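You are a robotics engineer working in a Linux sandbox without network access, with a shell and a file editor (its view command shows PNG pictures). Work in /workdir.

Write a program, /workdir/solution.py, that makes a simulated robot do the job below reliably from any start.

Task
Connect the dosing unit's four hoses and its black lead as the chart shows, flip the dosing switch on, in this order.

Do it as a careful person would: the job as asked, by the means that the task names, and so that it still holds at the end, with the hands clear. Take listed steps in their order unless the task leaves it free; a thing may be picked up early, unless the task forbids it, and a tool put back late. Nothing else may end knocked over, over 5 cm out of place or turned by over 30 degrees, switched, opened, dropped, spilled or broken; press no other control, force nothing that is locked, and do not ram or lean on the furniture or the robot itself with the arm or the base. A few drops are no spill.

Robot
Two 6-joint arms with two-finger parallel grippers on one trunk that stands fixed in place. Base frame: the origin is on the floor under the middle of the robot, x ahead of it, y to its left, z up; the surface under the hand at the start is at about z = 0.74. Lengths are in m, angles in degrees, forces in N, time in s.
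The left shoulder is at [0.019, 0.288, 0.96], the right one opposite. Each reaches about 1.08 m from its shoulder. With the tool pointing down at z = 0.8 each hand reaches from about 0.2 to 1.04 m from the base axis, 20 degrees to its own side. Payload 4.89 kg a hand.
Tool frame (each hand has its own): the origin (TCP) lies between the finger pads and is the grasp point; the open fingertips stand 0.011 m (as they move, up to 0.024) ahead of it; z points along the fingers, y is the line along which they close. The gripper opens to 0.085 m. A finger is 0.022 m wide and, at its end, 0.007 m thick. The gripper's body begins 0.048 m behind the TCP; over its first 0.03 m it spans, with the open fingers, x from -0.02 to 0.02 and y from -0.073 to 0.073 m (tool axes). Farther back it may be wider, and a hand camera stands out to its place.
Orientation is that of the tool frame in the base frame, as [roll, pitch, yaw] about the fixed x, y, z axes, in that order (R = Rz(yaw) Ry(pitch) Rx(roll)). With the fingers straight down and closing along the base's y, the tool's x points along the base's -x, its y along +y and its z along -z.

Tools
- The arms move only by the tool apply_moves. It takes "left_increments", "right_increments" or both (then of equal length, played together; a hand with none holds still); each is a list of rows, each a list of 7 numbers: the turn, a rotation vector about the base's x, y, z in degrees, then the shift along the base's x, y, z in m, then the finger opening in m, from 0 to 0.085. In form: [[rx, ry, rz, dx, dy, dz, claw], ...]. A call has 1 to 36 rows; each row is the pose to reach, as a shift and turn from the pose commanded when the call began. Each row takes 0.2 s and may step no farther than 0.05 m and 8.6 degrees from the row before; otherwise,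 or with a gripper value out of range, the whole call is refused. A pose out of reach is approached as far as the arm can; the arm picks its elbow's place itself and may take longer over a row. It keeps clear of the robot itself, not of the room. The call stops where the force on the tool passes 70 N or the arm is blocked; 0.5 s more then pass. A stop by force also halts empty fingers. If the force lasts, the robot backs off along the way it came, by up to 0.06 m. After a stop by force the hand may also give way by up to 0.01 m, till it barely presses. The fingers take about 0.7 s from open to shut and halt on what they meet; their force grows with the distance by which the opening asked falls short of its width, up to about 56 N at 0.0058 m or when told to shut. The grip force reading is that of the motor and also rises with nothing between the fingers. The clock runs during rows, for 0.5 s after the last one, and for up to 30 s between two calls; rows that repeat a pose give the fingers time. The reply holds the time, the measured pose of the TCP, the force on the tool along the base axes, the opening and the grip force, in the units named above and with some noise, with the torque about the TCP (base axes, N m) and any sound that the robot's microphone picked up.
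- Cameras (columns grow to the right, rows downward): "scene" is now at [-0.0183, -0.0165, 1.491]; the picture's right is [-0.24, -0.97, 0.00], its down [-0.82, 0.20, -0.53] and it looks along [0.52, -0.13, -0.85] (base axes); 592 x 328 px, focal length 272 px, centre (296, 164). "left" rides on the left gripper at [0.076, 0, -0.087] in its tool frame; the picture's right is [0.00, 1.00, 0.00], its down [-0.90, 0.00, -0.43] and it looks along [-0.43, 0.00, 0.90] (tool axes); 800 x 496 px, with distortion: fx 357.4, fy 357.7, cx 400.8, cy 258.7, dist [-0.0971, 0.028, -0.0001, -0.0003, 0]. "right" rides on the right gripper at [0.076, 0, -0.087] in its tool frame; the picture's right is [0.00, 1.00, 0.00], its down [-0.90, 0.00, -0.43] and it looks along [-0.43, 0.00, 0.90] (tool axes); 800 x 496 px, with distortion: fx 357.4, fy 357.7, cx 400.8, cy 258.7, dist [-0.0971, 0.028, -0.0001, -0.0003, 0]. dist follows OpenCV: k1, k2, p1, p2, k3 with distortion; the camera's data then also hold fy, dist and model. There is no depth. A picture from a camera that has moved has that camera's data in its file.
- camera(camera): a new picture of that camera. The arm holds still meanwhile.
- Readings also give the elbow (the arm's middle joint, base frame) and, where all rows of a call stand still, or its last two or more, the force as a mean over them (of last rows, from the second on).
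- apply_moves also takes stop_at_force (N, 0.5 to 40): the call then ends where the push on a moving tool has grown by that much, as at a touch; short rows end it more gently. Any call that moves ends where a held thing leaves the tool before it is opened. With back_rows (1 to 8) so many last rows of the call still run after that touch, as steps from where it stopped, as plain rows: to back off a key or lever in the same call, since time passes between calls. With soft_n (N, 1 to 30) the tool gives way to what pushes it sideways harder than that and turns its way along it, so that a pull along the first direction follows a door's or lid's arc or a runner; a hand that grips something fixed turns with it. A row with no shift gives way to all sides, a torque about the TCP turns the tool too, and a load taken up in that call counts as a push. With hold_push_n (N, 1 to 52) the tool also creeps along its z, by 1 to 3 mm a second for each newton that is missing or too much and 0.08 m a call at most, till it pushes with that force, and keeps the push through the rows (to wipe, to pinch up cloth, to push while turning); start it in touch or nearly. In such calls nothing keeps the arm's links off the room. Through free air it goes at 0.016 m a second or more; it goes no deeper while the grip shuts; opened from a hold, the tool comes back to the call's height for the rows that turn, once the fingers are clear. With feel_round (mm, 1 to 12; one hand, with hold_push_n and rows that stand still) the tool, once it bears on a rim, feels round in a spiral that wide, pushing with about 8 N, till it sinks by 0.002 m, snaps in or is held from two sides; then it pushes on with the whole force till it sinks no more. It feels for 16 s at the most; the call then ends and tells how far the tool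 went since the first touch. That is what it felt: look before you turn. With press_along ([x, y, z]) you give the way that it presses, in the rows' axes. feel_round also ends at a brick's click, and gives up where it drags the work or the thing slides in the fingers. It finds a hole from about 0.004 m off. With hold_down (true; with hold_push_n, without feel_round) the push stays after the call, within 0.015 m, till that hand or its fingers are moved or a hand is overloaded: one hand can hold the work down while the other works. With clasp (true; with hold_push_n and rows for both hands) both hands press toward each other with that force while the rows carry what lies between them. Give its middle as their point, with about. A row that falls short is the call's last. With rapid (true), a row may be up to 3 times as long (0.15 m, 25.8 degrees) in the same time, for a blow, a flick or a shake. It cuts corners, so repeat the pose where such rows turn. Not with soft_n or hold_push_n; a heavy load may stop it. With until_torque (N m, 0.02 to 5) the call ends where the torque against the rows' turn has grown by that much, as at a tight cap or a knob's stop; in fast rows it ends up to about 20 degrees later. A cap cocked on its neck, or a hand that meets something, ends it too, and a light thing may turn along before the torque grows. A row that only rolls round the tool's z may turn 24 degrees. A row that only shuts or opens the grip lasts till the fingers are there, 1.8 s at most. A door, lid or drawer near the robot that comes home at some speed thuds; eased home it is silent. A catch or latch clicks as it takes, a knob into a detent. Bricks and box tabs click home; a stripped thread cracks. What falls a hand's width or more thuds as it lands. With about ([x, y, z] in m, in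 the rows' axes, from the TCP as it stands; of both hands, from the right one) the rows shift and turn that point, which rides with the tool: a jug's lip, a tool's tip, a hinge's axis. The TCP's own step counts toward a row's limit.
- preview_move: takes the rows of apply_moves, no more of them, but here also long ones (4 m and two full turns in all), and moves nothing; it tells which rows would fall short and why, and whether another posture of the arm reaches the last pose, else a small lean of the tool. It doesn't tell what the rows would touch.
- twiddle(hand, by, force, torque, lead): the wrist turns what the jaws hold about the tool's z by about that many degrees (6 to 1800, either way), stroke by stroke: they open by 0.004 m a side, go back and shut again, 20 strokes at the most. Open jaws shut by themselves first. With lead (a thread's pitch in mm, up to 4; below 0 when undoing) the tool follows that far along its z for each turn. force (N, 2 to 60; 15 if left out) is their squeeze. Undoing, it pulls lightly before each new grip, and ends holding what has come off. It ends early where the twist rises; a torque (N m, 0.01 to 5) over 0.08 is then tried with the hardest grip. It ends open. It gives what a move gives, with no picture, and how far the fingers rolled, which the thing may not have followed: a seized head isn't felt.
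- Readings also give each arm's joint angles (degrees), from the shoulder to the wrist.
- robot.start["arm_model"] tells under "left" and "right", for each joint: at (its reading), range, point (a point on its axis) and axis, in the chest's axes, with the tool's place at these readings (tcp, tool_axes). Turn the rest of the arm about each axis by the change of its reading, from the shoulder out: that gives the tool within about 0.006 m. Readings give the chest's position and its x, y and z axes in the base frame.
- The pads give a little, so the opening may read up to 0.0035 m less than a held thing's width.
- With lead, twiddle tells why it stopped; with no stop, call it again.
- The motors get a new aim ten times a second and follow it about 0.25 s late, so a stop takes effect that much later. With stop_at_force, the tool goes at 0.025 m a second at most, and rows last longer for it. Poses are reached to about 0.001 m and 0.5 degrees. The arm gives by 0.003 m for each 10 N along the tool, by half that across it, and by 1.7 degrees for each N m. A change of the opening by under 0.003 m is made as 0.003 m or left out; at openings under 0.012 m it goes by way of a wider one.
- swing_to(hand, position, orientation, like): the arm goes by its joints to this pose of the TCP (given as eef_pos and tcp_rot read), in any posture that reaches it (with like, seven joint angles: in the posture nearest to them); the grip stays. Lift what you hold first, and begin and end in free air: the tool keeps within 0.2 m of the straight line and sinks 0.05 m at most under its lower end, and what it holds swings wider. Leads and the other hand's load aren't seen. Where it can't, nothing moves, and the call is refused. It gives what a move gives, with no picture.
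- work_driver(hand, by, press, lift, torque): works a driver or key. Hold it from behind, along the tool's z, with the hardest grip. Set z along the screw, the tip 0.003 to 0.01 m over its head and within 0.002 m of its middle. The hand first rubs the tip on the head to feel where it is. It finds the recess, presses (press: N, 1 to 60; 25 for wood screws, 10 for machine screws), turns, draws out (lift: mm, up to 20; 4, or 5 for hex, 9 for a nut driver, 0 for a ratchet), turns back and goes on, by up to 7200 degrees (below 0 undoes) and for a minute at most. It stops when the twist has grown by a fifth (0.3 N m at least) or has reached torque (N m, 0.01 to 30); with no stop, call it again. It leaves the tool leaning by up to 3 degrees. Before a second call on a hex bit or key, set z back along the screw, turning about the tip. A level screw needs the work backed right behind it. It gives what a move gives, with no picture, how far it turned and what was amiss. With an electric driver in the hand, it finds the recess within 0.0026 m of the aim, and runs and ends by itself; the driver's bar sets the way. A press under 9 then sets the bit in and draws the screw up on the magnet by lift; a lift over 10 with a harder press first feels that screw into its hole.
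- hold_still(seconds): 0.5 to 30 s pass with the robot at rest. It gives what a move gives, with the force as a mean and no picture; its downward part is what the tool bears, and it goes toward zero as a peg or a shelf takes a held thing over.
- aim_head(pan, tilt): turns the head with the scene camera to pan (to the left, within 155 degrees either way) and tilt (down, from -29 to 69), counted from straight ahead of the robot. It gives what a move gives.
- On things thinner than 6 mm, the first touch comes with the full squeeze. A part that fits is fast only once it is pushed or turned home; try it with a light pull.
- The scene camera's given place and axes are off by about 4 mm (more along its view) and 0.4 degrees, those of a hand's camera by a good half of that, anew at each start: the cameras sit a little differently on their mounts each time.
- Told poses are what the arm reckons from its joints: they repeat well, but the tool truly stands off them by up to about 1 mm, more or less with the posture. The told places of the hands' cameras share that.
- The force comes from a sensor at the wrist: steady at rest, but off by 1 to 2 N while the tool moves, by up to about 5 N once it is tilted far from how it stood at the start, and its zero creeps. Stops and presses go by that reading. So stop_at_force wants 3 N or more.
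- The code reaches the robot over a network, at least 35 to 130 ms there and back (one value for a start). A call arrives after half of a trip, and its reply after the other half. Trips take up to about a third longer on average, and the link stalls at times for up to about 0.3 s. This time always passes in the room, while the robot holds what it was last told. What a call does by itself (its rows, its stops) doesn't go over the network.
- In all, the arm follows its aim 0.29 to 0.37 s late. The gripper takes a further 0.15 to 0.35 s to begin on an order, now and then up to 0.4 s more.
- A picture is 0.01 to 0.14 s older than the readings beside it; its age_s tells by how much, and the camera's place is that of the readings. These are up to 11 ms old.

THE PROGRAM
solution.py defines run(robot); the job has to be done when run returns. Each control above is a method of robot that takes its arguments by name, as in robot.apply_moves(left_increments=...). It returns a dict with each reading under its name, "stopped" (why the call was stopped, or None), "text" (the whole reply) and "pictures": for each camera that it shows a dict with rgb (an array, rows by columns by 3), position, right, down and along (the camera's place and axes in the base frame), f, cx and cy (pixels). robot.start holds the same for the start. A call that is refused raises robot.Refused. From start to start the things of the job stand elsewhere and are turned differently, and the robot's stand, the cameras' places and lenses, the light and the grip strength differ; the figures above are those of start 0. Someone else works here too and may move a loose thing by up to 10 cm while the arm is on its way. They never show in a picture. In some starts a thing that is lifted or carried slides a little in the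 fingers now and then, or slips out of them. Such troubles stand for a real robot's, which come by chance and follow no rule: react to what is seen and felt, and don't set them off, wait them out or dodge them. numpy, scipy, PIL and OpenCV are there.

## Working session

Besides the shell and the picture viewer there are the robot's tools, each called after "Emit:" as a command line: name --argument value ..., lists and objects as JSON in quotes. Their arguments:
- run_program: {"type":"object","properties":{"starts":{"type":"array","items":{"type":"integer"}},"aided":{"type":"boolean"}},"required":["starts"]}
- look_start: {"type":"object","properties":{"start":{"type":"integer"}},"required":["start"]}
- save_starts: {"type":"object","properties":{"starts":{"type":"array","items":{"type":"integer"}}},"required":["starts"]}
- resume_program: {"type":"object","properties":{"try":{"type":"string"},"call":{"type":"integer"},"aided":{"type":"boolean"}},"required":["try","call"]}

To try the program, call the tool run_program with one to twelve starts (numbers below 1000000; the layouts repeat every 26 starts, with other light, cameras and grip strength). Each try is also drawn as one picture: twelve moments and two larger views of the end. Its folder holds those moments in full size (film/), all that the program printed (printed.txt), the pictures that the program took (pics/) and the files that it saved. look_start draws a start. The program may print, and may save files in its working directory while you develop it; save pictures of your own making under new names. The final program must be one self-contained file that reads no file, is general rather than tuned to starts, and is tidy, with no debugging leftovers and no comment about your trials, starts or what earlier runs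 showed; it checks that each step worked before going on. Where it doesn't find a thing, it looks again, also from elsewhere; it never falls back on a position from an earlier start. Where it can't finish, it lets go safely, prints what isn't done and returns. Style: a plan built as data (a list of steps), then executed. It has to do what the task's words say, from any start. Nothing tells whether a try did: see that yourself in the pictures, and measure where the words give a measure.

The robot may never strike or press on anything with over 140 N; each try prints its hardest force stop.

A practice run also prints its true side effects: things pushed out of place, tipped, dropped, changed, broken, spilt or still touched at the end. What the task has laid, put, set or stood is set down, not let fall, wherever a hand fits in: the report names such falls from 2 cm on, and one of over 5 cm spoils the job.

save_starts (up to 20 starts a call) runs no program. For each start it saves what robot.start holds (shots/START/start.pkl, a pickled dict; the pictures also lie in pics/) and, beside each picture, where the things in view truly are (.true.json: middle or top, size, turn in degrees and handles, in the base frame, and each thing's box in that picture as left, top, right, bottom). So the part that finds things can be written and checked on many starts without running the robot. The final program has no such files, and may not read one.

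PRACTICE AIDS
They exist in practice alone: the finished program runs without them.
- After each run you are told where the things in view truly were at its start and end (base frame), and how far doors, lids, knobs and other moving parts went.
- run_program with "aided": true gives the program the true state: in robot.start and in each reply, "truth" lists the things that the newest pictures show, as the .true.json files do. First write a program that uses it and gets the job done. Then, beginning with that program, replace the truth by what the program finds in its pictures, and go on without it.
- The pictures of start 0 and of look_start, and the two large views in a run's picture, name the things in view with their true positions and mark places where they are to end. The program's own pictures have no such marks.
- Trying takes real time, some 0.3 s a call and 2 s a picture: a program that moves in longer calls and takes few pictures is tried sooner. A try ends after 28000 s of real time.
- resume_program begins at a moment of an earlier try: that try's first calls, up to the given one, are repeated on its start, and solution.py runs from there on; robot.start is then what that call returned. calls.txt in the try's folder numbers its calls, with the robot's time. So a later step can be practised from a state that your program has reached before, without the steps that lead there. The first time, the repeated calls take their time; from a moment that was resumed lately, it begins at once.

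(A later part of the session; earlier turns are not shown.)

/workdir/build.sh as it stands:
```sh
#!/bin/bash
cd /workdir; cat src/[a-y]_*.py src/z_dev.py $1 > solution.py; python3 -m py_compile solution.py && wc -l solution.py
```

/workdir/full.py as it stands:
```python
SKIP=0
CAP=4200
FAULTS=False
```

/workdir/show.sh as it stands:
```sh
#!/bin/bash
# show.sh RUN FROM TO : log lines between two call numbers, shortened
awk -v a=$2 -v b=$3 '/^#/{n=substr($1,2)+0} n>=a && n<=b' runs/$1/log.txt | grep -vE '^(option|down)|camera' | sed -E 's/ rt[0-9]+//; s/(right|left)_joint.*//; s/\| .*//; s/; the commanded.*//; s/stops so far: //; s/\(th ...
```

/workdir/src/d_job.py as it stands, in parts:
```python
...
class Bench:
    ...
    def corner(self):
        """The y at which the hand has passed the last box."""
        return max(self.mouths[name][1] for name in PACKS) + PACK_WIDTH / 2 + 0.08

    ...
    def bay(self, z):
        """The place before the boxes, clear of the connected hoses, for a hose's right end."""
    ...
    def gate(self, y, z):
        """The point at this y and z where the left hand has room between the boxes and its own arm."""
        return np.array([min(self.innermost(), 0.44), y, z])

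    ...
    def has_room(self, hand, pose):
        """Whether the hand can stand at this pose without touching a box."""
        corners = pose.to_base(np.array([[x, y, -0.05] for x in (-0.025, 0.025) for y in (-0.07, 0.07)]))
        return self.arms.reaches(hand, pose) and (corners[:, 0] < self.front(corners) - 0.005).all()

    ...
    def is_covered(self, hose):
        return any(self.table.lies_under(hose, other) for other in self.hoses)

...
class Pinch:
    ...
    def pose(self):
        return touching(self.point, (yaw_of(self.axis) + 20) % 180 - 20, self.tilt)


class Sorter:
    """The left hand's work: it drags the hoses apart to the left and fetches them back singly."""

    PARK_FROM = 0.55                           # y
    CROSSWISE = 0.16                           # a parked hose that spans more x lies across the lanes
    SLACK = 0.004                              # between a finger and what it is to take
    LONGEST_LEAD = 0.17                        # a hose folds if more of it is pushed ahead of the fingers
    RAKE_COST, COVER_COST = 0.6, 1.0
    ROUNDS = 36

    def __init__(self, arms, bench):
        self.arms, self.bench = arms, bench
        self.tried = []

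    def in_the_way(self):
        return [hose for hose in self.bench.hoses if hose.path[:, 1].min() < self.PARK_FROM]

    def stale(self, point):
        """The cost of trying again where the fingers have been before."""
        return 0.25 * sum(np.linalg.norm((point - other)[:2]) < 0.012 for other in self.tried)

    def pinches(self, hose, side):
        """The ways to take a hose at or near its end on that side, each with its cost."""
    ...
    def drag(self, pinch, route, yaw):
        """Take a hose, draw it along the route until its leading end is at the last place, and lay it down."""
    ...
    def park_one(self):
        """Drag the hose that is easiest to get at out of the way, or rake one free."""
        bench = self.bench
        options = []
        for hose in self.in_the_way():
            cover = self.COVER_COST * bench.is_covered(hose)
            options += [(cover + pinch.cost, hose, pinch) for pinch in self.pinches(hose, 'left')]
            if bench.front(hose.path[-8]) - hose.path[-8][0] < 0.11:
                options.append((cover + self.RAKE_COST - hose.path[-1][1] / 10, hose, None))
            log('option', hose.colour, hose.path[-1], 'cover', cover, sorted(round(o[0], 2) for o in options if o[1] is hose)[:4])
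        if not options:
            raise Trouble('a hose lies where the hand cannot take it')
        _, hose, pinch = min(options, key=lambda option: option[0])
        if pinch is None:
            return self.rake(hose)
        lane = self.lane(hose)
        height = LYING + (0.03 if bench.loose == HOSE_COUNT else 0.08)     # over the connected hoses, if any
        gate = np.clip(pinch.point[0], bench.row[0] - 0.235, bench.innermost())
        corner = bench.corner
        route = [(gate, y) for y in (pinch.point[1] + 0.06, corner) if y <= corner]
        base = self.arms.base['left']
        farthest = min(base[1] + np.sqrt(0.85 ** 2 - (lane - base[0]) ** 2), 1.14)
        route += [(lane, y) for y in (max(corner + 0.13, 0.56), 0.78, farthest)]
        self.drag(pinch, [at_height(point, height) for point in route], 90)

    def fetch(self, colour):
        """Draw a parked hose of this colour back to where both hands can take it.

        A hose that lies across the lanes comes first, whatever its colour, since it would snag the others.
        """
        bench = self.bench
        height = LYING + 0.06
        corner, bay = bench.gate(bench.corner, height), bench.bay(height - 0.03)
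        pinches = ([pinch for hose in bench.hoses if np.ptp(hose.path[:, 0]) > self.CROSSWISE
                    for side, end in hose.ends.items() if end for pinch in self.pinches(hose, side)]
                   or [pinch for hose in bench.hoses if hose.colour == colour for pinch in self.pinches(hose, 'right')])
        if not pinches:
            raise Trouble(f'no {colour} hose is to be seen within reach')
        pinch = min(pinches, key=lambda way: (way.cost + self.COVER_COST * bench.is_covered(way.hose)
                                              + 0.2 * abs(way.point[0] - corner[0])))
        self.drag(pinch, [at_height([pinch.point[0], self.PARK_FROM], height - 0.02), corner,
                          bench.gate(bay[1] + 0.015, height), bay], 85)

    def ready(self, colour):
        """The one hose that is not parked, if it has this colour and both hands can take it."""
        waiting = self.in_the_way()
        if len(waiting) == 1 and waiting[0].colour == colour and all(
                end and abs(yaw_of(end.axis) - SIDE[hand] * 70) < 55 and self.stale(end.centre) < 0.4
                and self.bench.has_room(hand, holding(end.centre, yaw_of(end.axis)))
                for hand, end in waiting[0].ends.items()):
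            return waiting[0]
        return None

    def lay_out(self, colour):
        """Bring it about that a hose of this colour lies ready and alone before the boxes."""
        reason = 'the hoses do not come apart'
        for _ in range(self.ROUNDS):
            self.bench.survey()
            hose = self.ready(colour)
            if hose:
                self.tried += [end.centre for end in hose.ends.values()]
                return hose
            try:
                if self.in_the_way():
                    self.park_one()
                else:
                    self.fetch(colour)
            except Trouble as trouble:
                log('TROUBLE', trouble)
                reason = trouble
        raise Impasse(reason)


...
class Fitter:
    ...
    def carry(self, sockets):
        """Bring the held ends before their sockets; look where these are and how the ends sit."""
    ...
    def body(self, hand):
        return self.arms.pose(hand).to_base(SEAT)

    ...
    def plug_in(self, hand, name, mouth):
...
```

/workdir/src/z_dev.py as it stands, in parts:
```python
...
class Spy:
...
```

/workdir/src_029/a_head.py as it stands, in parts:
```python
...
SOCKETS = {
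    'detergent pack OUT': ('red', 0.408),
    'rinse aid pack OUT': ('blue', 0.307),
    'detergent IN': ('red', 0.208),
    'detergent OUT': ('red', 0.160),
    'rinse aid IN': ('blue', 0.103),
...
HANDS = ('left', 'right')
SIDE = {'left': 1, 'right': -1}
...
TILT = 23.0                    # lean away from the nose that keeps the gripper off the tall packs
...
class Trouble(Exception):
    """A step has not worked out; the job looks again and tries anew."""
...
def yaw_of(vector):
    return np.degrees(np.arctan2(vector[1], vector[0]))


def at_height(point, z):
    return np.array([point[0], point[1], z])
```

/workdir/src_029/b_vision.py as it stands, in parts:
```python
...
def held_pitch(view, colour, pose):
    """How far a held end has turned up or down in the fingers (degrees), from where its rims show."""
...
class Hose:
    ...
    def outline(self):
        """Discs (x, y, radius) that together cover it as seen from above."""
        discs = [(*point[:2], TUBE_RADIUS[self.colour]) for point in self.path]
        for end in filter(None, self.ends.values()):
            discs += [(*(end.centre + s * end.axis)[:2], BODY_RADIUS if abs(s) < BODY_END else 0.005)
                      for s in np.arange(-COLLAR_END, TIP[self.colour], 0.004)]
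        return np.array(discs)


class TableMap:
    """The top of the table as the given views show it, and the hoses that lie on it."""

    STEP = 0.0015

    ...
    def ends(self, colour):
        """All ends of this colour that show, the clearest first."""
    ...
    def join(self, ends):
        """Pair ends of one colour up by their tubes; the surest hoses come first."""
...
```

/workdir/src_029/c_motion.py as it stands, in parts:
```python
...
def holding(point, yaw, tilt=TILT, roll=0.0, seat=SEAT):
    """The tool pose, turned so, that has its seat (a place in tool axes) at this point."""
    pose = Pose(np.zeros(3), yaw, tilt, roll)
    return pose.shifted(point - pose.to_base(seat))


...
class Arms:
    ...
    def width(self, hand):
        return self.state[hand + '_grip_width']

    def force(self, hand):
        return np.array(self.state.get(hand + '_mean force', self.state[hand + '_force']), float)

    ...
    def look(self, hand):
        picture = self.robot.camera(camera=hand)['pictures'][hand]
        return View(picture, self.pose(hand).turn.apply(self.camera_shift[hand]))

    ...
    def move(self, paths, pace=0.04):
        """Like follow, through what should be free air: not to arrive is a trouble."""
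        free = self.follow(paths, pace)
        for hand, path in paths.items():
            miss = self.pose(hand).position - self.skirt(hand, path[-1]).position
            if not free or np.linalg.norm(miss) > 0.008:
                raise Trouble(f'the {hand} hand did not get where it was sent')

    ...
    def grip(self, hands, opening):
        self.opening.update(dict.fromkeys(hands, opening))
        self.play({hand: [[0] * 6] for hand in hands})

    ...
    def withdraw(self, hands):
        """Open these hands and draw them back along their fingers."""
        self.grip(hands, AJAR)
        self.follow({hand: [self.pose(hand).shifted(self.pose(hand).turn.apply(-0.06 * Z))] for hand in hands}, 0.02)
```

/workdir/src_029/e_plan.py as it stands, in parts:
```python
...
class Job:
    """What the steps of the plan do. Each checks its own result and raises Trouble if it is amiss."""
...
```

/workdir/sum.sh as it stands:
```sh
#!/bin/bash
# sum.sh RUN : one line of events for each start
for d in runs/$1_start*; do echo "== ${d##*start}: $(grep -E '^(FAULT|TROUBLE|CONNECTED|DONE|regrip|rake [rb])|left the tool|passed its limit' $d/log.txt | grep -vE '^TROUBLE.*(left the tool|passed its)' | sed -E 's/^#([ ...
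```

```bash
cd /workdir; ./sum.sh 035 500; grep -E "^(map|pinch|CONNECTED|TROUBLE|rake)" runs/035_start76/log.txt | sed -E "s/ \| .*//; s/\), \(/)(/g; s/, /,/g; s/'//g; s/0\././g" | awk '/^map/{m=$0;next} {if(m!="")print m; m=""; print}' | cut -c1-215 | head -60
```

```text
== 76: 22 T(something is in the way );OK;24 T(something is in the way );OK;regrip 0.0095;3 OK;DONE 958 2423.2 2513 372;
map 2 [(red,[([.39,.678],-89)([.389,1.141],90)])(red,[([.603,.63],-92)([.338,.833],-155)])(blue,[([.449,.675],-90)([.45,1.138],90)])(blue,[([.532,-.025],-61)([.362,.402],106)])(black,[([.329,.681],-87)([.33,1.14],91
pinch blue behind .000 tilt 0 cost .00 [.3622 .4024 .7485]
map 4 [(red,[([.39,.678],-89)([.39,1.141],90)])(red,[([.602,.629],-93)([.338,.833],-155)])(blue,[([.554,.635],-92)([.566,1.097],90)])(blue,[([.449,.676],-89)([.45,1.138],90)])(black,[([.329,.681],-86)([.33,1.141],91
pinch red behind .000 tilt 0 cost .00 [.602  .629  .7485]
map 7 [(red,[([.399,.675],-94)([.389,1.139],90)])(red,[([.34,.074],-100)])(blue,[([.401,.433],-109)([.505,.875],82)])(blue,[([.419,.49],-124)([.463,.951],90)])(black,[([.329,.68],-87)([.331,1.14],91)])]
pinch blue behind .000 tilt 0 cost .00 [.5052 .8754 .7485]
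map 8 [(red,[([.399,.675],-94)([.389,1.138],91)])(red,[([.346,.076],-100)([.459,.521],72)])(blue,[([.484,.645],-104)([.576,1.097],80)])(blue,[([.418,.499],-103)([.461,.957],91)])(black,[([.329,.681],-87)([.331,1.14]
pinch red behind .000 tilt 0 cost .00 [.4593 .5205 .7485]
map 9 [(red,[([.467,.675],-88)([.447,1.137],90)])(red,[([.399,.675],-94)([.389,1.138],90)])(blue,[([.485,.645],-103)([.576,1.097],80)])(blue,[([.418,.499],-103)([.462,.958],90)])(black,[([.329,.681],-87)([.331,1.14]
pinch blue behind .000 tilt 0 cost .59 [.4618 .9576 .7485]
TROUBLE something is in the way of the left fingers
map 10 [(red,[([.466,.675],-88)([.447,1.137],91)])(red,[([.399,.675],-94)([.389,1.138],90)])(blue,[([.485,.645],-103)([.576,1.097],80)])(blue,[([.418,.498],-102)([.462,.957],90)])(black,[([.329,.681],-87)([.331,1.13
pinch blue behind .041 tilt 0 cost .69 [.4621 .9169 .743 ]
TROUBLE something is in the way of the left fingers
map 11 [(red,[([.466,.675],-87)([.446,1.138],91)])(red,[([.399,.676],-94)([.389,1.138],90)])(blue,[([.485,.645],-103)([.575,1.098],80)])(blue,[([.418,.499],-103)([.461,.958],91)])(black,[([.329,.681],-87)([.33,1.14]
pinch blue behind .041 tilt 0 cost .73 [.4632 .9184 .743 ]
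TROUBLE something is in the way of the left fingers
map 12 [(red,[([.467,.675],-85)([.448,1.138],91)])(red,[([.399,.675],-94)([.389,1.138],90)])(blue,[([.485,.645],-103)([.576,1.097],80)])(blue,[([.418,.498],-103)([.462,.957],90)])(black,[([.329,.681],-87)([.331,1.14
pinch blue behind .054 tilt 0 cost .76 [.4628 .9048 .743 ]
TROUBLE something is in the way of the left fingers
map 13 [(red,[([.468,.675],-83)([.449,1.138],91)])(red,[([.399,.675],-94)([.389,1.138],91)])(blue,[([.485,.645],-103)([.575,1.097],80)])(blue,[([.418,.498],-102)([.462,.957],90)])(black,[([.329,.681],-87)([.33,1.14]
pinch blue behind .000 tilt 0 cost .72 [.4618 .9573 .7485]
TROUBLE something is in the way of the left fingers
map 14 [(red,[([.399,.676],-94)([.389,1.138],90)])(red,[([.467,.675],-84)([.449,1.138],91)])(blue,[([.485,.645],-103)([.576,1.097],79)])(blue,[([.418,.499],-103)([.462,.958],91)])(black,[([.329,.681],-87)([.33,1.14]
pinch blue behind .066 tilt 0 cost .85 [.462  .8928 .743 ]
TROUBLE something is in the way of the left fingers
map 15 [(red,[([.399,.675],-94)([.389,1.138],91)])(red,[([.468,.676],-83)([.45,1.137],91)])(blue,[([.485,.645],-104)([.576,1.097],80)])(blue,[([.418,.498],-102)([.462,.957],90)])(black,[([.329,.681],-87)([.331,1.139
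pinch blue behind .077 tilt 0 cost .97 [.4622 .8796 .743 ]
TROUBLE something is in the way of the left fingers
map 16 [(red,[([.399,.676],-94)([.389,1.138],91)])(red,[([.467,.676],-83)([.449,1.138],91)])(blue,[([.485,.645],-103)([.575,1.098],80)])(blue,[([.418,.499],-102)([.462,.958],91)])(black,[([.329,.681],-87)([.33,1.14]
pinch blue behind .054 tilt 0 cost .78 [.4616 .9048 .743 ]
TROUBLE something is in the way of the left fingers
map 17 [(red,[([.467,.676],-83)([.45,1.138],90)])(red,[([.399,.675],-94)([.389,1.138],90)])(blue,[([.485,.645],-103)([.576,1.098],80)])(blue,[([.418,.498],-102)([.462,.957],91)])(black,[([.329,.681],-87)([.331,1.14]
pinch blue behind .000 tilt 0 cost .94 [.462  .9574 .7485]
TROUBLE something is in the way of the left fingers
map 18 [(red,[([.467,.676],-84)([.45,1.138],90)])(red,[([.399,.675],-94)([.389,1.138],90)])(blue,[([.485,.645],-103)([.576,1.097],80)])(blue,[([.418,.498],-102)([.462,.957],91)])(black,[([.328,.68],-87)([.33,1.14],9
pinch blue behind .065 tilt 0 cost .92 [.4632 .8922 .743 ]
TROUBLE something is in the way of the left fingers
map 19 [(red,[([.399,.676],-94)([.389,1.138],90)])(red,[([.467,.676],-83)([.45,1.138],90)])(blue,[([.485,.645],-103)([.576,1.098],80)])(blue,[([.418,.499],-103)([.462,.958],91)])(black,[([.329,.681],-87)([.331,1.14]
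pinch blue behind .041 tilt 0 cost .79 [.4631 .9176 .743 ]
TROUBLE something is in the way of the left fingers
map 20 [(red,[([.399,.675],-94)([.389,1.138],90)])(red,[([.467,.675],-83)([.45,1.138],90)])(blue,[([.485,.644],-103)([.576,1.097],80)])(blue,[([.418,.498],-102)([.462,.957],91)])(black,[([.329,.68],-87)([.331,1.139]
pinch blue behind .101 tilt 0 cost 1.10 [.4606 .8566 .743 ]
TROUBLE something is in the way of the left fingers
map 21 [(red,[([.399,.675],-94)([.389,1.138],91)])(red,[([.466,.676],-85)([.451,1.138],89)])(blue,[([.485,.645],-104)([.576,1.097],80)])(blue,[([.418,.499],-102)([.462,.958],92)])(black,[([.329,.681],-87)([.331,1.14
pinch blue behind .090 tilt 0 cost 1.13 [.4626 .8687 .743 ]
TROUBLE something is in the way of the left fingers
map 22 [(red,[([.465,.676],-86)([.451,1.139],89)])(red,[([.399,.676],-94)([.389,1.139],91)])(blue,[([.484,.645],-104)([.576,1.098],80)])(blue,[([.418,.499],-102)([.462,.958],91)])(black,[([.329,.681],-87)([.33,1.141
pinch blue behind .042 tilt 0 cost 1.00 [.464  .9181 .743 ]
TROUBLE something is in the way of the left fingers
map 23 [(red,[([.399,.675],-94)([.389,1.138],90)])(red,[([.465,.676],-85)([.45,1.138],89)])(blue,[([.485,.645],-104)([.575,1.097],80)])(blue,[([.418,.498],-102)([.462,.957],91)])(black,[([.329,.68],-87)([.33,1.14],9
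pinch blue behind .066 tilt 0 cost 1.20 [.4645 .8923 .743 ]
TROUBLE something is in the way of the left fingers
map 24 [(red,[([.465,.676],-85)([.451,1.139],89)])(red,[([.399,.676],-94)([.389,1.139],90)])(blue,[([.484,.645],-104)([.576,1.098],80)])(blue,[([.418,.499],-102)([.462,.958],91)])(black,[([.329,.681],-86)([.33,1.14]
pinch blue behind .000 tilt 0 cost 1.08 [.4621 .9576 .7485]
TROUBLE something is in the way of the left fingers
map 25 [(red,[([.465,.676],-85)([.45,1.139],90)])(red,[([.399,.675],-94)([.389,1.138],91)])(blue,[([.484,.645],-104)([.576,1.097],80)])(blue,[([.418,.498],-102)([.462,.957],91)])(black,[([.329,.681],-87)([.331,1.14]
pinch blue behind .053 tilt 0 cost 1.05 [.4633 .9049 .743 ]
TROUBLE something is in the way of the left fingers
map 26 [(red,[([.465,.676],-85)([.451,1.138],89)])(red,[([.399,.675],-94)([.389,1.138],90)])(blue,[([.485,.645],-104)([.576,1.097],80)])(blue,[([.418,.498],-102)([.462,.957],91)])(black,[([.329,.68],-87)([.33,1.14],
```

```bash
cd /workdir && python3 - <<'EOF'
p='src/d_job.py'; s=open(p).read()
def rep(a,b):
    global s
    assert s.count(a)==1,(a,s.count(a)); s=s.replace(a,b)
rep("""    PARK_FROM = 0.55                           # y
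    CROSSWISE = 0.16                           # a parked hose that spans more x lies across the lanes
""","""    PARK_FROM = 0.55                           # the y at which the lanes begin
""")
rep("RAKE_COST, COVER_COST = 0.6, 1.0","RAKE_COST, COVER_COST, TIDY_GAIN = 0.6, 1.0, 0.8")
rep("""        return [hose for hose in self.bench.hoses if hose.path[:, 1].min() < self.PARK_FROM]
""","""        return [hose for hose in self.bench.hoses if hose.path[:, 1].mean() < self.PARK_FROM + 0.07]

    def is_untidy(self, hose):
        \"\"\"Whether a parked hose sticks out of its lane or lies across the others, which it may snag.\"\"\"
        return hose.path[:, 1].min() < self.PARK_FROM or np.ptp(hose.path[:, 0]) > 0.16
""")
rep('''        """Draw a parked hose of this colour back to where both hands can take it.

        A hose that lies across the lanes comes first, whatever its colour, since it would snag the others.
        """
''','''        """Draw a parked hose of this colour, or first an untidy one, to where both hands can take it."""
''')
rep("""        pinches = ([pinch for hose in bench.hoses if np.ptp(hose.path[:, 0]) > self.CROSSWISE
                    for side, end in hose.ends.items() if end for pinch in self.pinches(hose, side)]
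                   or [pinch for hose in bench.hoses if hose.colour == colour for pinch in self.pinches(hose, 'right')])
        if not pinches:
            raise Trouble(f'no {colour} hose is to be seen within reach')
        pinch = min(pinches, key=lambda way: (way.cost + self.COVER_COST * bench.is_covered(way.hose)
                                              + 0.2 * abs(way.point[0] - corner[0])))
""","""        options = []
        for hose in bench.hoses:
            if hose.colour == colour or self.is_untidy(hose):
                cost = self.COVER_COST * bench.is_covered(hose) - self.TIDY_GAIN * self.is_untidy(hose)
                options += [(cost + pinch.cost + 0.2 * abs(pinch.point[0] - corner[0]), pinch)
                            for pinch in self.pinches(hose, 'right')]
        if not options:
            raise Trouble(f'no {colour} hose is to be seen within reach')
        pinch = min(options, key=lambda option: option[0])[1]
""")
a=s.index("        waiting = self.in_the_way()\n        if len(waiting) == 1 and"); b=s.index("    def lay_out(self")
s=s[:a]+"""        waiting = self.in_the_way()
        if len(waiting) != 1 or waiting[0].colour != colour:
            return None
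        hose, = waiting
        alone = all(hose.gap(other) > 0.012 for other in self.bench.hoses if other is not hose)
        handy = all(end and abs(yaw_of(end.axis) - SIDE[hand] * 70) < 55 and self.stale(end.centre) < 0.4
                    and self.bench.has_room(hand, holding(end.centre, yaw_of(end.axis)))
                    for hand, end in hose.ends.items())
        return hose if alone and handy else None

"""+s[b:]
open(p,'w').write(s)
p='src/b_vision.py'; s=open(p).read()
rep("""        return np.array(discs)

""","""        return np.array(discs)

    def gap(self, other):
        own, others = self.outline[:, None], other.outline
        return np.min(np.linalg.norm((own - others)[..., :2], axis=-1) - (own + others)[..., 2])

""")
open(p,'w').write(s)
EOF
./build.sh full.py; grep -n "def lane" -A 9 src/d_job.py; grep -n "def park_one" -A 27 src/d_job.py
```

```text
1498 solution.py
32:    def lanes(self):
33-        """The x of the five lanes, left of the boxes, in which hoses are parked."""
34-        return max(self.row[0] - 0.235, 0.33) + 0.06 * np.arange(5)
35-
36-    @property
37-    def corner(self):
38-        """The y at which the hand has passed the last box."""
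39-        return max(self.mouths[name][1] for name in PACKS) + PACK_WIDTH / 2 + 0.08
40-
41-    def innermost(self):
--
265:    def lane(self, hose):
266-        """The x of a free lane for this hose, so that the hoses keep their order and do not cross."""
267-        waiting = sorted(self.in_the_way(), key=lambda other: other.path[:, 0].mean())
268-        free = list(self.bench.lanes)
269-        for parked in self.bench.hoses:
270-            if parked not in waiting:
271-                free.remove(min(free, key=lambda x: abs(x - parked.path[:, 0].mean())))
272-        return free[waiting.index(hose) + min(len(free) - len(waiting), 1)]
273-
274-    def park_one(self):
274:    def park_one(self):
275-        """Drag the hose that is easiest to get at out of the way, or rake one free."""
276-        bench = self.bench
277-        options = []
278-        for hose in self.in_the_way():
279-            cover = self.COVER_COST * bench.is_covered(hose)
280-            options += [(cover + pinch.cost, hose, pinch) for pinch in self.pinches(hose, 'left')]
281-            if bench.front(hose.path[-8]) - hose.path[-8][0] < 0.11:
282-                options.append((cover + self.RAKE_COST - hose.path[-1][1] / 10, hose, None))
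283-            log('option', hose.colour, hose.path[-1], 'cover', cover, sorted(round(o[0], 2) for o in options if o[1] is hose)[:4])
284-        if not options:
285-            raise Trouble('a hose lies where the hand cannot take it')
286-        _, hose, pinch = min(options, key=lambda option: option[0])
287-        if pinch is None:
288-            return self.rake(hose)
289-        lane = self.lane(hose)
290-        height = LYING + (0.03 if bench.loose == HOSE_COUNT else 0.08)     # over the connected hoses, if any
291-        gate = np.clip(pinch.point[0], bench.row[0] - 0.235, bench.innermost())
292-        corner = bench.corner
293-        route = [(gate, y) for y in (pinch.point[1] + 0.06, corner) if y <= corner]
294-        base = self.arms.base['left']
295-        farthest = min(base[1] + np.sqrt(0.85 ** 2 - (lane - base[0]) ** 2), 1.14)
296-        route += [(lane, y) for y in (max(corner + 0.13, 0.56), 0.78, farthest)]
297-        self.drag(pinch, [at_height(point, height) for point in route], 90)
298-
299-    def fetch(self, colour):
300-        """Draw a parked hose of this colour, or first an untidy one, to where both hands can take it."""
301-        bench = self.bench
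```

```bash
cd /workdir && python3 - <<'EOF'
p='src/d_job.py'; s=open(p).read()
def rep(a,b):
    global s
    assert s.count(a)==1,(a,s.count(a)); s=s.replace(a,b)
rep("""        corner, bay = bench.gate(bench.corner, height), bench.bay(height - 0.03)
""","""        gate, bay = bench.gate(bench.corner, height), bench.bay(height - 0.03)
""")
rep("abs(pinch.point[0] - corner[0])","abs(pinch.point[0] - gate[0])")
rep("""        self.drag(pinch, [at_height([pinch.point[0], self.PARK_FROM], height - 0.02), corner,
                          bench.gate(bay[1] + 0.015, height), bay], 85)
""","""        route = [bench.gate(y, height) for y in (min(gate[1], pinch.point[1] - 0.025), bay[1] + 0.015)]
        self.drag(pinch, [at_height([pinch.point[0], self.PARK_FROM], height - 0.02), *route, bay], 85)
""")
rep("""        if len(waiting) != 1 or waiting[0].colour != colour:
""","""        if len(waiting) != 1 or waiting[0].colour != colour or waiting[0].path[0, 1] > self.bench.row[1] + 0.25:
""")
open(p,'w').write(s)
EOF
./build.sh full.py; grep -n "def fetch" -A 32 src/d_job.py
```

```text
1498 solution.py
299:    def fetch(self, colour):
300-        """Draw a parked hose of this colour, or first an untidy one, to where both hands can take it."""
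301-        bench = self.bench
302-        height = LYING + 0.06
303-        gate, bay = bench.gate(bench.corner, height), bench.bay(height - 0.03)
304-        options = []
305-        for hose in bench.hoses:
306-            if hose.colour == colour or self.is_untidy(hose):
307-                cost = self.COVER_COST * bench.is_covered(hose) - self.TIDY_GAIN * self.is_untidy(hose)
308-                options += [(cost + pinch.cost + 0.2 * abs(pinch.point[0] - gate[0]), pinch)
309-                            for pinch in self.pinches(hose, 'right')]
310-        if not options:
311-            raise Trouble(f'no {colour} hose is to be seen within reach')
312-        pinch = min(options, key=lambda option: option[0])[1]
313-        route = [bench.gate(y, height) for y in (min(gate[1], pinch.point[1] - 0.025), bay[1] + 0.015)]
314-        self.drag(pinch, [at_height([pinch.point[0], self.PARK_FROM], height - 0.02), *route, bay], 85)
315-
316-    def ready(self, colour):
317-        """The one hose that is not parked, if it has this colour and both hands can take it."""
318-        waiting = self.in_the_way()
319-        if len(waiting) != 1 or waiting[0].colour != colour or waiting[0].path[0, 1] > self.bench.row[1] + 0.25:
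320-            return None
321-        hose, = waiting
322-        alone = all(hose.gap(other) > 0.012 for other in self.bench.hoses if other is not hose)
323-        handy = all(end and abs(yaw_of(end.axis) - SIDE[hand] * 70) < 55 and self.stale(end.centre) < 0.4
324-                    and self.bench.has_room(hand, holding(end.centre, yaw_of(end.axis)))
325-                    for hand, end in hose.ends.items())
326-        return hose if alone and handy else None
327-
328-    def lay_out(self, colour):
329-        """Bring it about that a hose of this colour lies ready and alone before the boxes."""
330-        reason = 'the hoses do not come apart'
331-        for _ in range(self.ROUNDS):
```

Emit:
resume_program --try "034_start76" --call 86

```text
start 76: the program ran to its end; ended at 1160 s after 506 calls; force stops 1, the hardest at 70 N; side effects: none; picture: runs/036_start76/film.png
truly, at the start (base frame, m): red hose middle [0.495, 0.088, 0.747]; red coupling middle [0.494, 0.321, 0.749], turned 179.0 degrees; red coupling middle [0.525, -0.143, 0.748], turned 9.0 degrees; blue hose middle [0.488, 0.17, 0.744]; blue coupling middle [0.416, 0.392, 0.748], turned 25.0 degrees; blue coupling middle [0.543, -0.057, 0.748], turned 13.0 degrees; red hose middle [0.362, 0.115, 0.744]; red coupling middle [0.333, 0.347, 0.748], turned 8.0 degrees; red coupling middle [0.393, -0.116, 0.748], turned -173.0 degrees; blue hose middle [0.482, -0.049, 0.744]; blue coupling middle [0.463, 0.183, 0.748], turned 6.0 degrees; blue coupling middle [0.506, -0.282, 0.748], turned -173.0 degrees; black lead middle [0.325, 0.011, 0.744]; black plug middle [0.324, 0.253, 0.748], turned -180.0 degrees; black plug middle [0.325, -0.23, 0.748], turned 0.0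 degrees; dosing switch middle [0.616, -0.064, 0.857], turned to 0.0 degrees (shut 0.0, open 90.0)
truly, at the end (base frame, m): red hose middle [0.429, 0.241, 0.769]; red coupling middle [0.543, 0.145, 0.785], turned -91.0 degrees; red coupling middle [0.544, 0.345, 0.784], turned -87.0 degrees; blue hose middle [0.43, -0.113, 0.761]; blue coupling middle [0.543, -0.008, 0.785], turned -88.0 degrees; blue coupling middle [0.543, -0.21, 0.784], turned 106.0 degrees; red hose middle [0.436, -0.032, 0.761]; red coupling middle [0.543, 0.097, 0.785], turned -87.0 degrees; red coupling middle [0.543, -0.155, 0.785], turned -94.0 degrees; blue hose middle [0.43, 0.145, 0.762]; blue coupling middle [0.544, 0.244, 0.785], turned -88.0 degrees; blue coupling middle [0.543, 0.04, 0.785], turned -96.0 degrees; black lead middle [0.429, -0.167, 0.763]; black plug middle [0.551, -0.064, 0.785], turned -89.0 degrees; black plug middle [0.551, -0.265, 0.785], turned 95.0 degrees; dosing switch middle [0.615, -0.063, 0.857], turned to 90.0 degrees (shut 0.0, open 90.0)
truly, parts that move: dosing switch turns from 0 (shut) to 90 (open) degrees: 0 at the start, 0 to 90 on the way, 90 at the end
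The hoses and the lead are connected and the dosing switch is on.
```

```bash
cd /workdir && ./sum.sh 036 500; n=$(grep "passed its limit" runs/036_start76/log.txt | head -1 | sed -E 's/^#([0-9]+).*/\1/'); ./show.sh 036_start76 $((n-3)) $((n+3)) 260; grep -E "^(map|pinch|CONNECTED|TROUBLE|rake)" runs/036_start76/log.txt | sed -E "s/ \| .*//; s/\), \(/)(/g; s/, /,/g; s/'//g; s/0\././g" | awk '/^map/{m=$0;next} {if(m!="")print m; m=""; print}' | cut -c1-215 | head -22
```

```text
== 76: 3 OK;regrip 0.0091;STOP70#416;2 OK;DONE 506 1160.1 1192 144;
#413 t1010.8 l [0.5059,0.3489,0.7974] [-162.6,21.6,-173.1] F[-56.0,1.3,2.3] w0.0095
#414 t1011.7 l [0.5062,0.3472,0.7972] [-170.2,22.3,-176.0] F[-54.3,2.6,0.4] w0.0095
#415 t1012.6 l [0.5062,0.3458,0.7968] [-177.6,22.8,-179.3] F[-55.3,1.4,0.0] w0.0095
#416 t1014.0 l [0.5098,0.3473,0.798] [-174.1,23.3,-178.0] F[-4.5,0.1,2.9] w0.0091 heard: snap 1,the hardest at 70 N stopped in row 1 (left hand): the force on the tool passed its limit at 70 N 
push left red -13.5:-0 -13.6:9 -13.6:18 -13.6:24 -13.5:32 -12.4:39(7) -9.4:39(14) -7.2:42(21) -7.1:50(28) -6.8:56(21) -6.8:55(14) -6.5:54(7) -6.5:55 ['heard: snap'] z -5.3
#417 t1015.0 l [0.5098,0.3474,0.798] [-173.0,22.9,-177.3] F[-0.4,-0.6,0.5] w0.0091 1,the hardest at 70 N
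#418 t1016.3 l [0.5095,0.3475,0.7978] [-173.0,22.9,-177.3] F[-0.3,0.7,1.0] w0.03 r [0.5288,0.1403,0.8031] [165.3,17.3,175.3] F[-2.6,1.5,1.3] w0.03 1,the hardest at 70 N
#419 t1018.1 l [0.4859,0.353,0.8524] [-172.9,22.9,-177.3] F[-0.1,0.7,0.5] w0.03 r [0.5099,0.1267,0.8586] [165.3,17.3,175.3] F[-2.0,1.0,1.3] w0.03 1,the hardest at 70 N
CONNECTED detergent IN
map 2 [(red,[([.39,.678],-89)([.39,1.141],90)])(red,[([.602,.629],-92)([.337,.833],-155)])(blue,[([.449,.675],-89)([.45,1.138],90)])(blue,[([.532,-.025],-61)([.362,.402],106)])(black,[([.328,.681],-87)([.33,1.14],91
pinch blue behind .000 tilt 0 cost .00 [.3625 .4025 .7485]
map 4 [(red,[([.39,.678],-89)([.389,1.141],90)])(red,[([.602,.629],-92)([.338,.833],-155)])(blue,[([.553,.635],-92)([.567,1.098],90)])(blue,[([.448,.675],-89)([.45,1.138],90)])(black,[([.329,.681],-87)([.33,1.14],91
pinch red behind .000 tilt 0 cost .00 [.3902 .6778 .7485]
map 7 [(red,[([.339,.074],-97)([.417,.53],78)])(red,[([.358,.594],-138)])(blue,[([.56,.634],-88)([.574,1.097],88)])(blue,[([.457,.667],-84)([.449,1.128],90)])(black,[([.324,.673],-87)([.33,1.133],89)])]
CONNECTED injector WASH
map 10 [(red,[([.359,.595],-139)])(blue,[([.56,.634],-88)([.574,1.096],88)])(blue,[([.457,.666],-84)([.45,1.128],90)])(black,[([.324,.68],-86)([.33,1.133],89)])]
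pinch blue behind .000 tilt 0 cost .00 [.5596 .6339 .7485]
map 13 [(red,[([.348,.604],-142)])(blue,[([.457,.665],-86)([.45,1.128],91)])(blue,[([.337,.046],-99)([.46,.49],70)])(black,[([.323,.673],-86)([.33,1.133],88)])]
CONNECTED injector RINSE
map 16 [(red,[([.348,.604],-143)])(blue,[([.458,.666],-86)([.45,1.128],90)])(black,[([.323,.673],-87)([.329,1.134],89)])]
pinch red behind .000 tilt 0 cost .00 [.3482 .6039 .7485]
map 17 [(red,[([.333,.087],-104)([.498,.515],61)])(blue,[([.457,.665],-86)([.449,1.128],90)])(black,[([.324,.68],-87)([.33,1.133],89)])]
pinch red behind .000 tilt 0 cost .00 [.4984 .5146 .7485]
map 18 [(red,[([.493,.679],-92)([.511,1.138],88)])(blue,[([.457,.664],-86)([.449,1.127],90)])(black,[([.323,.678],-88)([.33,1.132],89)])]
pinch blue behind .000 tilt 0 cost .00 [.4572 .6645 .7485]
map 19 [(red,[([.495,.677],-93)([.51,1.138],88)])(blue,[([.338,.046],-98)([.444,.496],73)])(black,[([.323,.674],-86)([.33,1.133],89)])]
CONNECTED rinse aid IN
map 20 [(red,[([.494,.679],-92)([.511,1.138],88)])(black,[([.324,.673],-87)([.33,1.133],88)])]
pinch red behind .000 tilt 0 cost .00 [.4938 .6791 .7485]
map 21 [(red,[([.335,.079],-98)([.446,.522],72)])(black,[([.324,.68],-87)([.33,1.133],88)])]
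CONNECTED detergent IN
```

```bash
cd /workdir && for d in runs/02[789]_start* runs/03[456]_start*; do awk -v d=${d#runs/} '/^held/{h[$2]=$3} /^push/{ if(r!=""){print d, $2, "pitch", h[$2], r, "| before:", substr(prev,length(prev)-60), "| after:", substr($0,length($0)-75); r=""} prev=$0} /^regrip/{r=$2}' $d/log.txt; done | sed "s/\['heard: snap'\]/SNAP/g" | cut -c1-220; ./show.sh 036_start76 375 402 150 | grep -E "^(push|held|socket|regrip)"; grep -E "^push left red" runs/036_start76/log.txt | tail -3
```

```text
027_start54 right pitch -1.2 0.0052 | before: .5:35(28) 9.4:33(21) 10.4:29(14) 11.3:33(7) 12.1:34 [] z -1.1 | after:  -8.3:55(21) -8.1:60(28) -8.1:54(21) -8.0:55(14) -7.9:56(7) -7.8:55 [] z 2.5
027_start54 right pitch -1.2 0.0096 | before: .1:60(28) -8.1:54(21) -8.0:55(14) -7.9:56(7) -7.8:55 [] z 2.5 | after:  -15.5:-0 -15.5:8 -15.5:14 -15.2:22 -15.1:29 -11.8:30 SNAP z -5.4
027_start55 right pitch -7.5 0.0088 | before: 2:32(28) 10.9:35(21) 11.4:31(14) 12.0:33(7) 12.6:34 [] z -3.4 | after: .7:50 -8.0:6 -8.0:17 -8.0:22 -8.0:32 -7.8:41 -7.8:49 -7.8:5 -7.9:13 [] z 1.5
027_start56 right pitch -8.5 0.0097 | before: 2:34(28) 13.1:34(21) 13.7:34(14) 14.0:33(7) 14.3:35 [] z -2.6 | after: 9 -15.6:17 -15.5:25 -15.5:33 -13.0:35(7) -10.5:35(14) SNAP z -4.1
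028_start64 left pitch -1.0 0.0097 | before: 0:34(28) 11.0:31(21) 12.2:30(14) 13.2:32(7) 13.9:34 [] z -1.3 | after: 1:32 -14.2:38(7) -10.4:36(14) -8.1:38(21) -3.5:34(28) SNAP z -5.5
028_start66 left pitch 0.0 0.0052 | before: .2:34(28) 9.9:33(21) 10.9:29(14) 12.1:33(7) 12.5:32 [] z -1.2 | after: :58(7) -14.8:55 -15.0:55(7) -14.7:57(14) -11.3:47(21) SNAP z -5.1
028_start69 right pitch -1.2 0.0048 | before: 7.4:35(28) 8.2:33(21) 9.4:32(14) 10.2:32(7) 10.5:34 [] z -0.4 | after: 35 -17.5:40(7) -17.6:49(14) -17.4:57(21) -13.9:47(28) SNAP z -5.8
029_start56 right pitch -1.2 0.0097 | before: 1:36(28) 12.0:33(21) 13.0:30(14) 13.8:30(7) 14.4:35 [] z -0.8 | after: 38(21) -6.6:47(28) -6.6:54(21) -6.3:55(14) -2.8:46(7) SNAP z -3.2
029_start57 left pitch -6.5 0.0 | before: push left black 32.8:19 34.8:22 [] z 2.9 | after: push left black 9.8:1 [] z -5.0
034_start74 right pitch 0.0 0.005 | before: .0:31(28) 11.4:31(21) 12.6:32(14) 13.8:33(7) 15.2:32 [] z 1.4 | after: 34 -16.7:40(7) -16.5:48(14) -16.3:56(21) -12.9:48(28) SNAP z -6.5
035_start76 left pitch -6.5 0.0095 | before: 6:32(28) 13.1:34(21) 13.6:34(14) 13.9:33(7) 14.9:32 [] z -1.8 | after: 12.9:-1 -12.9:9 -12.9:17 -12.8:26 -12.8:32 -9.2:31(7) SNAP z -5.3
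036_start76 left pitch -6.5 0.0091 | before: 2:32(28) 11.6:33(21) 12.5:31(14) 13.6:33(7) 14.5:32 [] z -2.5 | after: 7.1:50(28) -6.8:56(21) -6.8:55(14) -6.5:54(7) -6.5:55 SNAP z -5.3
push left red -7.8:-0 -4.9:1 -1.9:0 0.7:0 2.7:4 3.7:11 6.1:14 7.6:13(-4) 8.9:19(-8) 9.0:18(-4) 9.2:21 [] z -3.0
push left red 9.2:21 9.3:30(7) 9.7:32(14) 10.1:36(21) 11.2:32(28) 11.6:33(21) 12.5:31(14) 13.6:33(7) 14.5:32 [] z -2.5
push left red -7.8:-0 -4.9:1 -1.9:0 0.7:0 2.7:4 3.7:11 6.1:14 7.6:13(-4) 8.9:19(-8) 9.0:18(-4) 9.2:21 [] z -3.0
push left red 9.2:21 9.3:30(7) 9.7:32(14) 10.1:36(21) 11.2:32(28) 11.6:33(21) 12.5:31(14) 13.6:33(7) 14.5:32 [] z -2.5
push left red -13.5:-0 -13.6:9 -13.6:18 -13.6:24 -13.5:32 -12.4:39(7) -9.4:39(14) -7.2:42(21) -7.1:50(28) -6.8:56(21) -6.8:55(14) -6.5:54(7) -6.5:55 ['heard: snap'] z -5.3
```

```bash
cd /workdir && for d in runs/034_start* runs/03[56]_start*; do echo "${d#runs/}: $(grep -E '^(held|CONNECTED)' $d/log.txt | sed -E 's/^held . ?[a-z]* (-?[0-9]+\.[0-9]).*/\1/; s/CONNECTED.*/|/' | tr '\n' ' ')"; done; grep -nE "^(held|CONNECTED|find_end|down)" runs/036_start76/log.txt | tail -32 | head -16 | cut -c1-120
```

```text
034_start74: 0.0 -1.0 | -0.8 -0.5 | -6.6 -7.0 -7.5 -5.0 | -1.0 -1.5 | -0.8 0.5 | 
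034_start75: -1.5 -1.5 | -1.2 -1.0 | -1.2 -1.5 | -1.0 -1.0 | 0.8 0.8 | 
034_start76: -1.0 -2.0 | -5.6 -5.0 | -1.5 -1.0 | -1.5 -1.5 | 
034_start77: -1.0 -1.5 | -1.3 -1.8 | -1.2 -1.8 | -1.5 -1.8 | 1.0 -0.8 | 
034_start78: 1.3 -1.0 | -1.2 -20.0 -1.2 -0.2 | -1.0 -0.1 | -6.0 -7.6 | 0.5 0.6 | 
034_start79: -1.0 -1.0 | -1.5 -2.0 | -1.0 -1.0 | -2.0 -1.0 | 0.3 0.2 | 
034_start80: -1.2 -1.0 | 0.0 -1.0 | -1.5 -2.0 | -5.5 -7.0 | 0.1 0.5 | 
034_start81: -2.2 -2.0 | -6.0 -6.0 | -1.0 -1.5 | -6.5 -6.5 | 1.2 0.5 | 
034_start82: -4.6 -2.5 | -6.0 -5.8 | -1.0 -2.5 | -5.5 -7.5 | 1.0 0.0 | 
034_start83: 0.0 -1.0 | -1.5 -1.0 | -0.8 -1.0 | -6.0 -7.0 | 0.3 1.0 | 
034_start84: -1.8 -0.5 | -2.2 -0.5 | -1.4 -0.8 | -1.2 -1.5 | -2.6 0.5 | 
034_start85: -2.0 -1.0 | -1.0 -22.6 -2.5 -2.0 | -2.2 -0.8 | -0.3 -0.8 | 0.1 -1.4 | 
035_start76: -1.2 -1.0 | -6.0 -5.0 | -7.0 -6.5 | -6.0 -6.0 | 0.6 1.5 | 
036_start76: -1.5 -1.5 | -1.5 -0.5 | -1.0 -1.0 | -7.2 -6.5 | -0.3 1.0 | 
289:find_end red [0.3467 0.6042 0.7485] [-0.0015  0.0003  0.    ] -142 0.86
292:down left [-0.     -0.0001 -0.0002]
308:find_end red [0.4989 0.5159 0.7485] [0.0005 0.0013 0.    ] 62 0.90
311:down left [-0.0001  0.0001 -0.0005]
327:find_end blue [0.4573 0.6671 0.7485] [0.     0.0026 0.    ] -86 0.85
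330:down left [-0.0002  0.0003 -0.0004]
348:find_end blue [0.3386 0.0459 0.7485] [ 0.0006 -0.0006  0.    ] -96 0.66
350:find_end blue [0.444  0.496  0.7485] [-0.0003 -0.0001  0.    ] 74 0.83
353:down right [0.0001 0.0002 0.0004]
354:down left [-0.     -0.     -0.0002]
359:held right -1.0
362:held left -1.0
407:CONNECTED rinse aid IN
418:find_end red [0.495  0.6789 0.7485] [ 0.0011 -0.0002  0.    ] -93 0.79
421:down left [ 0.0004 -0.0002  0.    ]
439:find_end red [0.3374 0.0758 0.7485] [ 0.0021 -0.0028  0.    ] -97 0.70
```

```bash
cd /workdir && sed -n 436,452p runs/036_start76/log.txt | cut -c1-200; tail -1 runs/036_start76/calls.txt; grep -c . runs/036_start76/calls.txt; grep "^row" runs/036_start76/log.txt
```

```text
#348 t937.1 rt879 l [0.4365, 0.5126, 0.9686] [-180.0, 23.1, -135.0] F[-1.4, 0.4, -0.4] w0.03
#349 t942.2 rt882 l [0.4415, 0.5087, 0.8278] [-180.0, 23.1, -107.4] F[-1.7, 0.5, 0.3] w0.03 r [0.3376, 0.0923, 0.8271] [180.0, 23.2, 81.3] F[2.4, 1.1, 2.4] w0.0304
#350 camera right
find_end red [0.3374 0.0758 0.7485] [ 0.0021 -0.0028  0.    ] -97 0.70
#351 camera left
find_end red [0.4462 0.5237 0.7485] [-0.0002  0.0017  0.    ] 72 0.88
#352 t943.9 rt884 l [0.4422, 0.5099, 0.7893] [-179.8, 22.6, -107.8] F[-1.3, 0.6, 0.6] w0.03 r [0.3392, 0.0896, 0.7898] [180.0, 23.2, 82.7] F[2.3, 1.1, 2.5] w0.0304
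#353 t945.9 rt886 l [0.4427, 0.5102, 0.7679] [-179.9, 23.1, -107.9] F[-1.7, 0.5, 0.9] w0.03 r [0.3394, 0.0899, 0.7671] [-179.9, 22.7, 82.7] F[2.2, 1.0, 2.0] w0.0304
down right [ 0.0002 -0.     -0.0003]
down left [0.0008 0.0001 0.0005]
#354 t947.4 rt887 l [0.4426, 0.5102, 0.7679] [-180.0, 23.1, -107.9] F[-1.7, 0.8, 1.4] w0.0163 r [0.3394, 0.0899, 0.7671] [-179.9, 22.7, 82.7] F[1.9, 1.0, 2.3] w0.0163
#355 t952.4 rt897 l [0.4898, 0.3874, 0.8826] [180.0, 23.1, -179.9] F[-1.7, 0.7, 0.3] w0.0163 r [0.4902, 0.102, 0.8839] [-180.0, 23.1, -179.6] F[-2.4, 1.3, 1.3] w0.0163
#356 camera right
socket right detergent IN [0.0012 0.0004 0.    ] 0.8134956359863281
held right -7.25
#357 camera left
socket left detergent pack OUT [-0.0007  0.0009  0.    ] 0.7667550444602966
592 1160.1 s apply_moves
592
row [ 0.5543 -0.064   0.7845] {'left': array([-0.004 ,  0.0007,  0.0022]), 'right': array([0.0023, 0.0015, 0.0001])}
```

```bash
cd /workdir && cat > exp76.py <<'EOF'
SKIP=0
CAP=4200
FAULTS=False
def run(robot):
    robot = Spy(robot)
    job = Job(robot); arms, bench, fitter = job.arms, job.bench, job.fitter
    arms.opening = {h: 0.0 for h in HANDS}
    arms.camera_shift = {'left': np.array([-0.004, 0.0007, 0.0022]), 'right': np.array([0.0023, 0.0015, 0.0001])}
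    bench.row = np.array([0.5543, -0.064, 0.7845])
    bench.mouths = {name: bench.row + left * Y for name, (_, left) in SOCKETS.items()}
    fitter.colour = 'red'
    P = {h: held_pitch(arms.look(h), 'red', arms.pose(h)) for h in HANDS}
    print('on table', P)
    goals = {h: holding(fitter.body(h), arms.pose(h).yaw, TILT - P[h] - 1) for h in HANDS}
    arms.grip(HANDS, 0.022)
    arms.move({h: [goals[h]] for h in HANDS}, 0.01)
    arms.grip(HANDS, 0.0)
    print('regrasped', {h: (held_pitch(arms.look(h), 'red', arms.pose(h)), arms.width(h), arms.force(h)) for h in HANDS})
    sockets = {'right': 'detergent IN', 'left': 'detergent pack OUT'}
    mouths = fitter.carry(sockets)
    for hand in ('right', 'left'):
        fitter.plug_in(hand, sockets[hand], mouths[hand])
    arms.withdraw(HANDS)
    print(''.join(l for l in open('log.txt') if l[0]!='#'))
EOF
./build.sh exp76.py
```

```text
1519 solution.py
```

Emit:
resume_program --try "036_start76" --call 440

```text
start 76: the program ran to its end; ended at 999 s after 49 calls; force stops 0; side effects: none; picture: runs/037_start76/film.png
truly, at the start (base frame, m): red hose middle [0.495, 0.088, 0.747]; red coupling middle [0.494, 0.321, 0.749], turned 179.0 degrees; red coupling middle [0.525, -0.143, 0.748], turned 9.0 degrees; blue hose middle [0.488, 0.17, 0.744]; blue coupling middle [0.416, 0.392, 0.748], turned 25.0 degrees; blue coupling middle [0.543, -0.057, 0.748], turned 13.0 degrees; red hose middle [0.362, 0.115, 0.744]; red coupling middle [0.333, 0.347, 0.748], turned 8.0 degrees; red coupling middle [0.393, -0.116, 0.748], turned -173.0 degrees; blue hose middle [0.482, -0.049, 0.744]; blue coupling middle [0.463, 0.183, 0.748], turned 6.0 degrees; blue coupling middle [0.506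, -0.282, 0.748], turned -173.0 degrees; black lead middle [0.325, 0.011, 0.744]; black plug middle [0.324, 0.253, 0.748], turned -180.0 degrees; black plug middle [0.325, -0.23, 0.748], turned 0.0 degrees; dosing switch middle [0.616, -0.064, 0.857], turned to 0.0 degrees (shut 0.0, open 90.0)
truly, at the end (base frame, m): red hose middle [0.429, 0.241, 0.77]; red coupling middle [0.543, 0.145, 0.785], turned -91.0 degrees; red coupling middle [0.544, 0.345, 0.785], turned -89.0 degrees; blue hose middle [0.43, -0.113, 0.762]; blue coupling middle [0.543, -0.008, 0.785], turned -88.0 degrees; blue coupling middle [0.543, -0.21, 0.784], turned 107.0 degrees; red hose middle [0.436, -0.032, 0.761]; red coupling middle [0.543, 0.097, 0.785], turned -87.0 degrees; red coupling middle [0.543, -0.155, 0.785], turned -94.0 degrees; blue hose middle [0.43, 0.145, 0.762]; blue coupling middle [0.544, 0.244, 0.785], turned -88.0 degrees; blue coupling middle [0.543, 0.04, 0.785], turned -96.0 degrees; black lead middle [0.322, 0.906, 0.744]; dosing switch middle [0.616, -0.064, 0.857], turned to 0.0 degrees (shut 0.0, open 90.0); detergent pack middle [0.615, 0.345, 0.822], turned -90.0 degrees; rinse aid pack middle [0.615, 0.244, 0.822], turned -90.0 degrees
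truly, parts that move: dosing switch turns from 0 (shut) to 90 (open) degrees: 0 at the start, 0 to 0 on the way, 0 at the end
on table {'left': np.float64(-10.333333333333334), 'right': np.float64(-6.8)}
regrasped {'left': (np.float64(3.0), 0.0163, array([-2.11,  0.6 ,  3.68])), 'right': (np.float64(1.1666666666666667), 0.0163, array([2.45, 1.67, 4.82]))}
socket right detergent IN [0.0012 0.0005 0.    ] 0.8188930153846741
held right 0.0
socket left detergent pack OUT [-0.0017  0.0017  0.    ] 0.7631473541259766
held left 3.2
push right red -4.2:-0 -1.4:-0 1.2:1 2.0:6 2.6:14 6.5:9(-4) 7.2:14(-4) 7.5:17(-8) 7.8:21(-4) 8.3:18 [] z 0.9
push right red 8.3:18 8.3:26 11.5:26(7) 13.4:29(14) ['heard: snap'] z 0.6
push left red -7.1:-0 -5.1:0 -1.8:-0 0.0:4 2.1:7 3.9:10 6.6:10 8.2:15 8.6:19(-4) 9.0:17(-8) 9.0:20(-4) 9.2:20 [] z 0.4
push left red 9.2:20 10.1:28(7) 12.1:28(14) 14.3:29(21) ['heard: snap'] z -0.0
```

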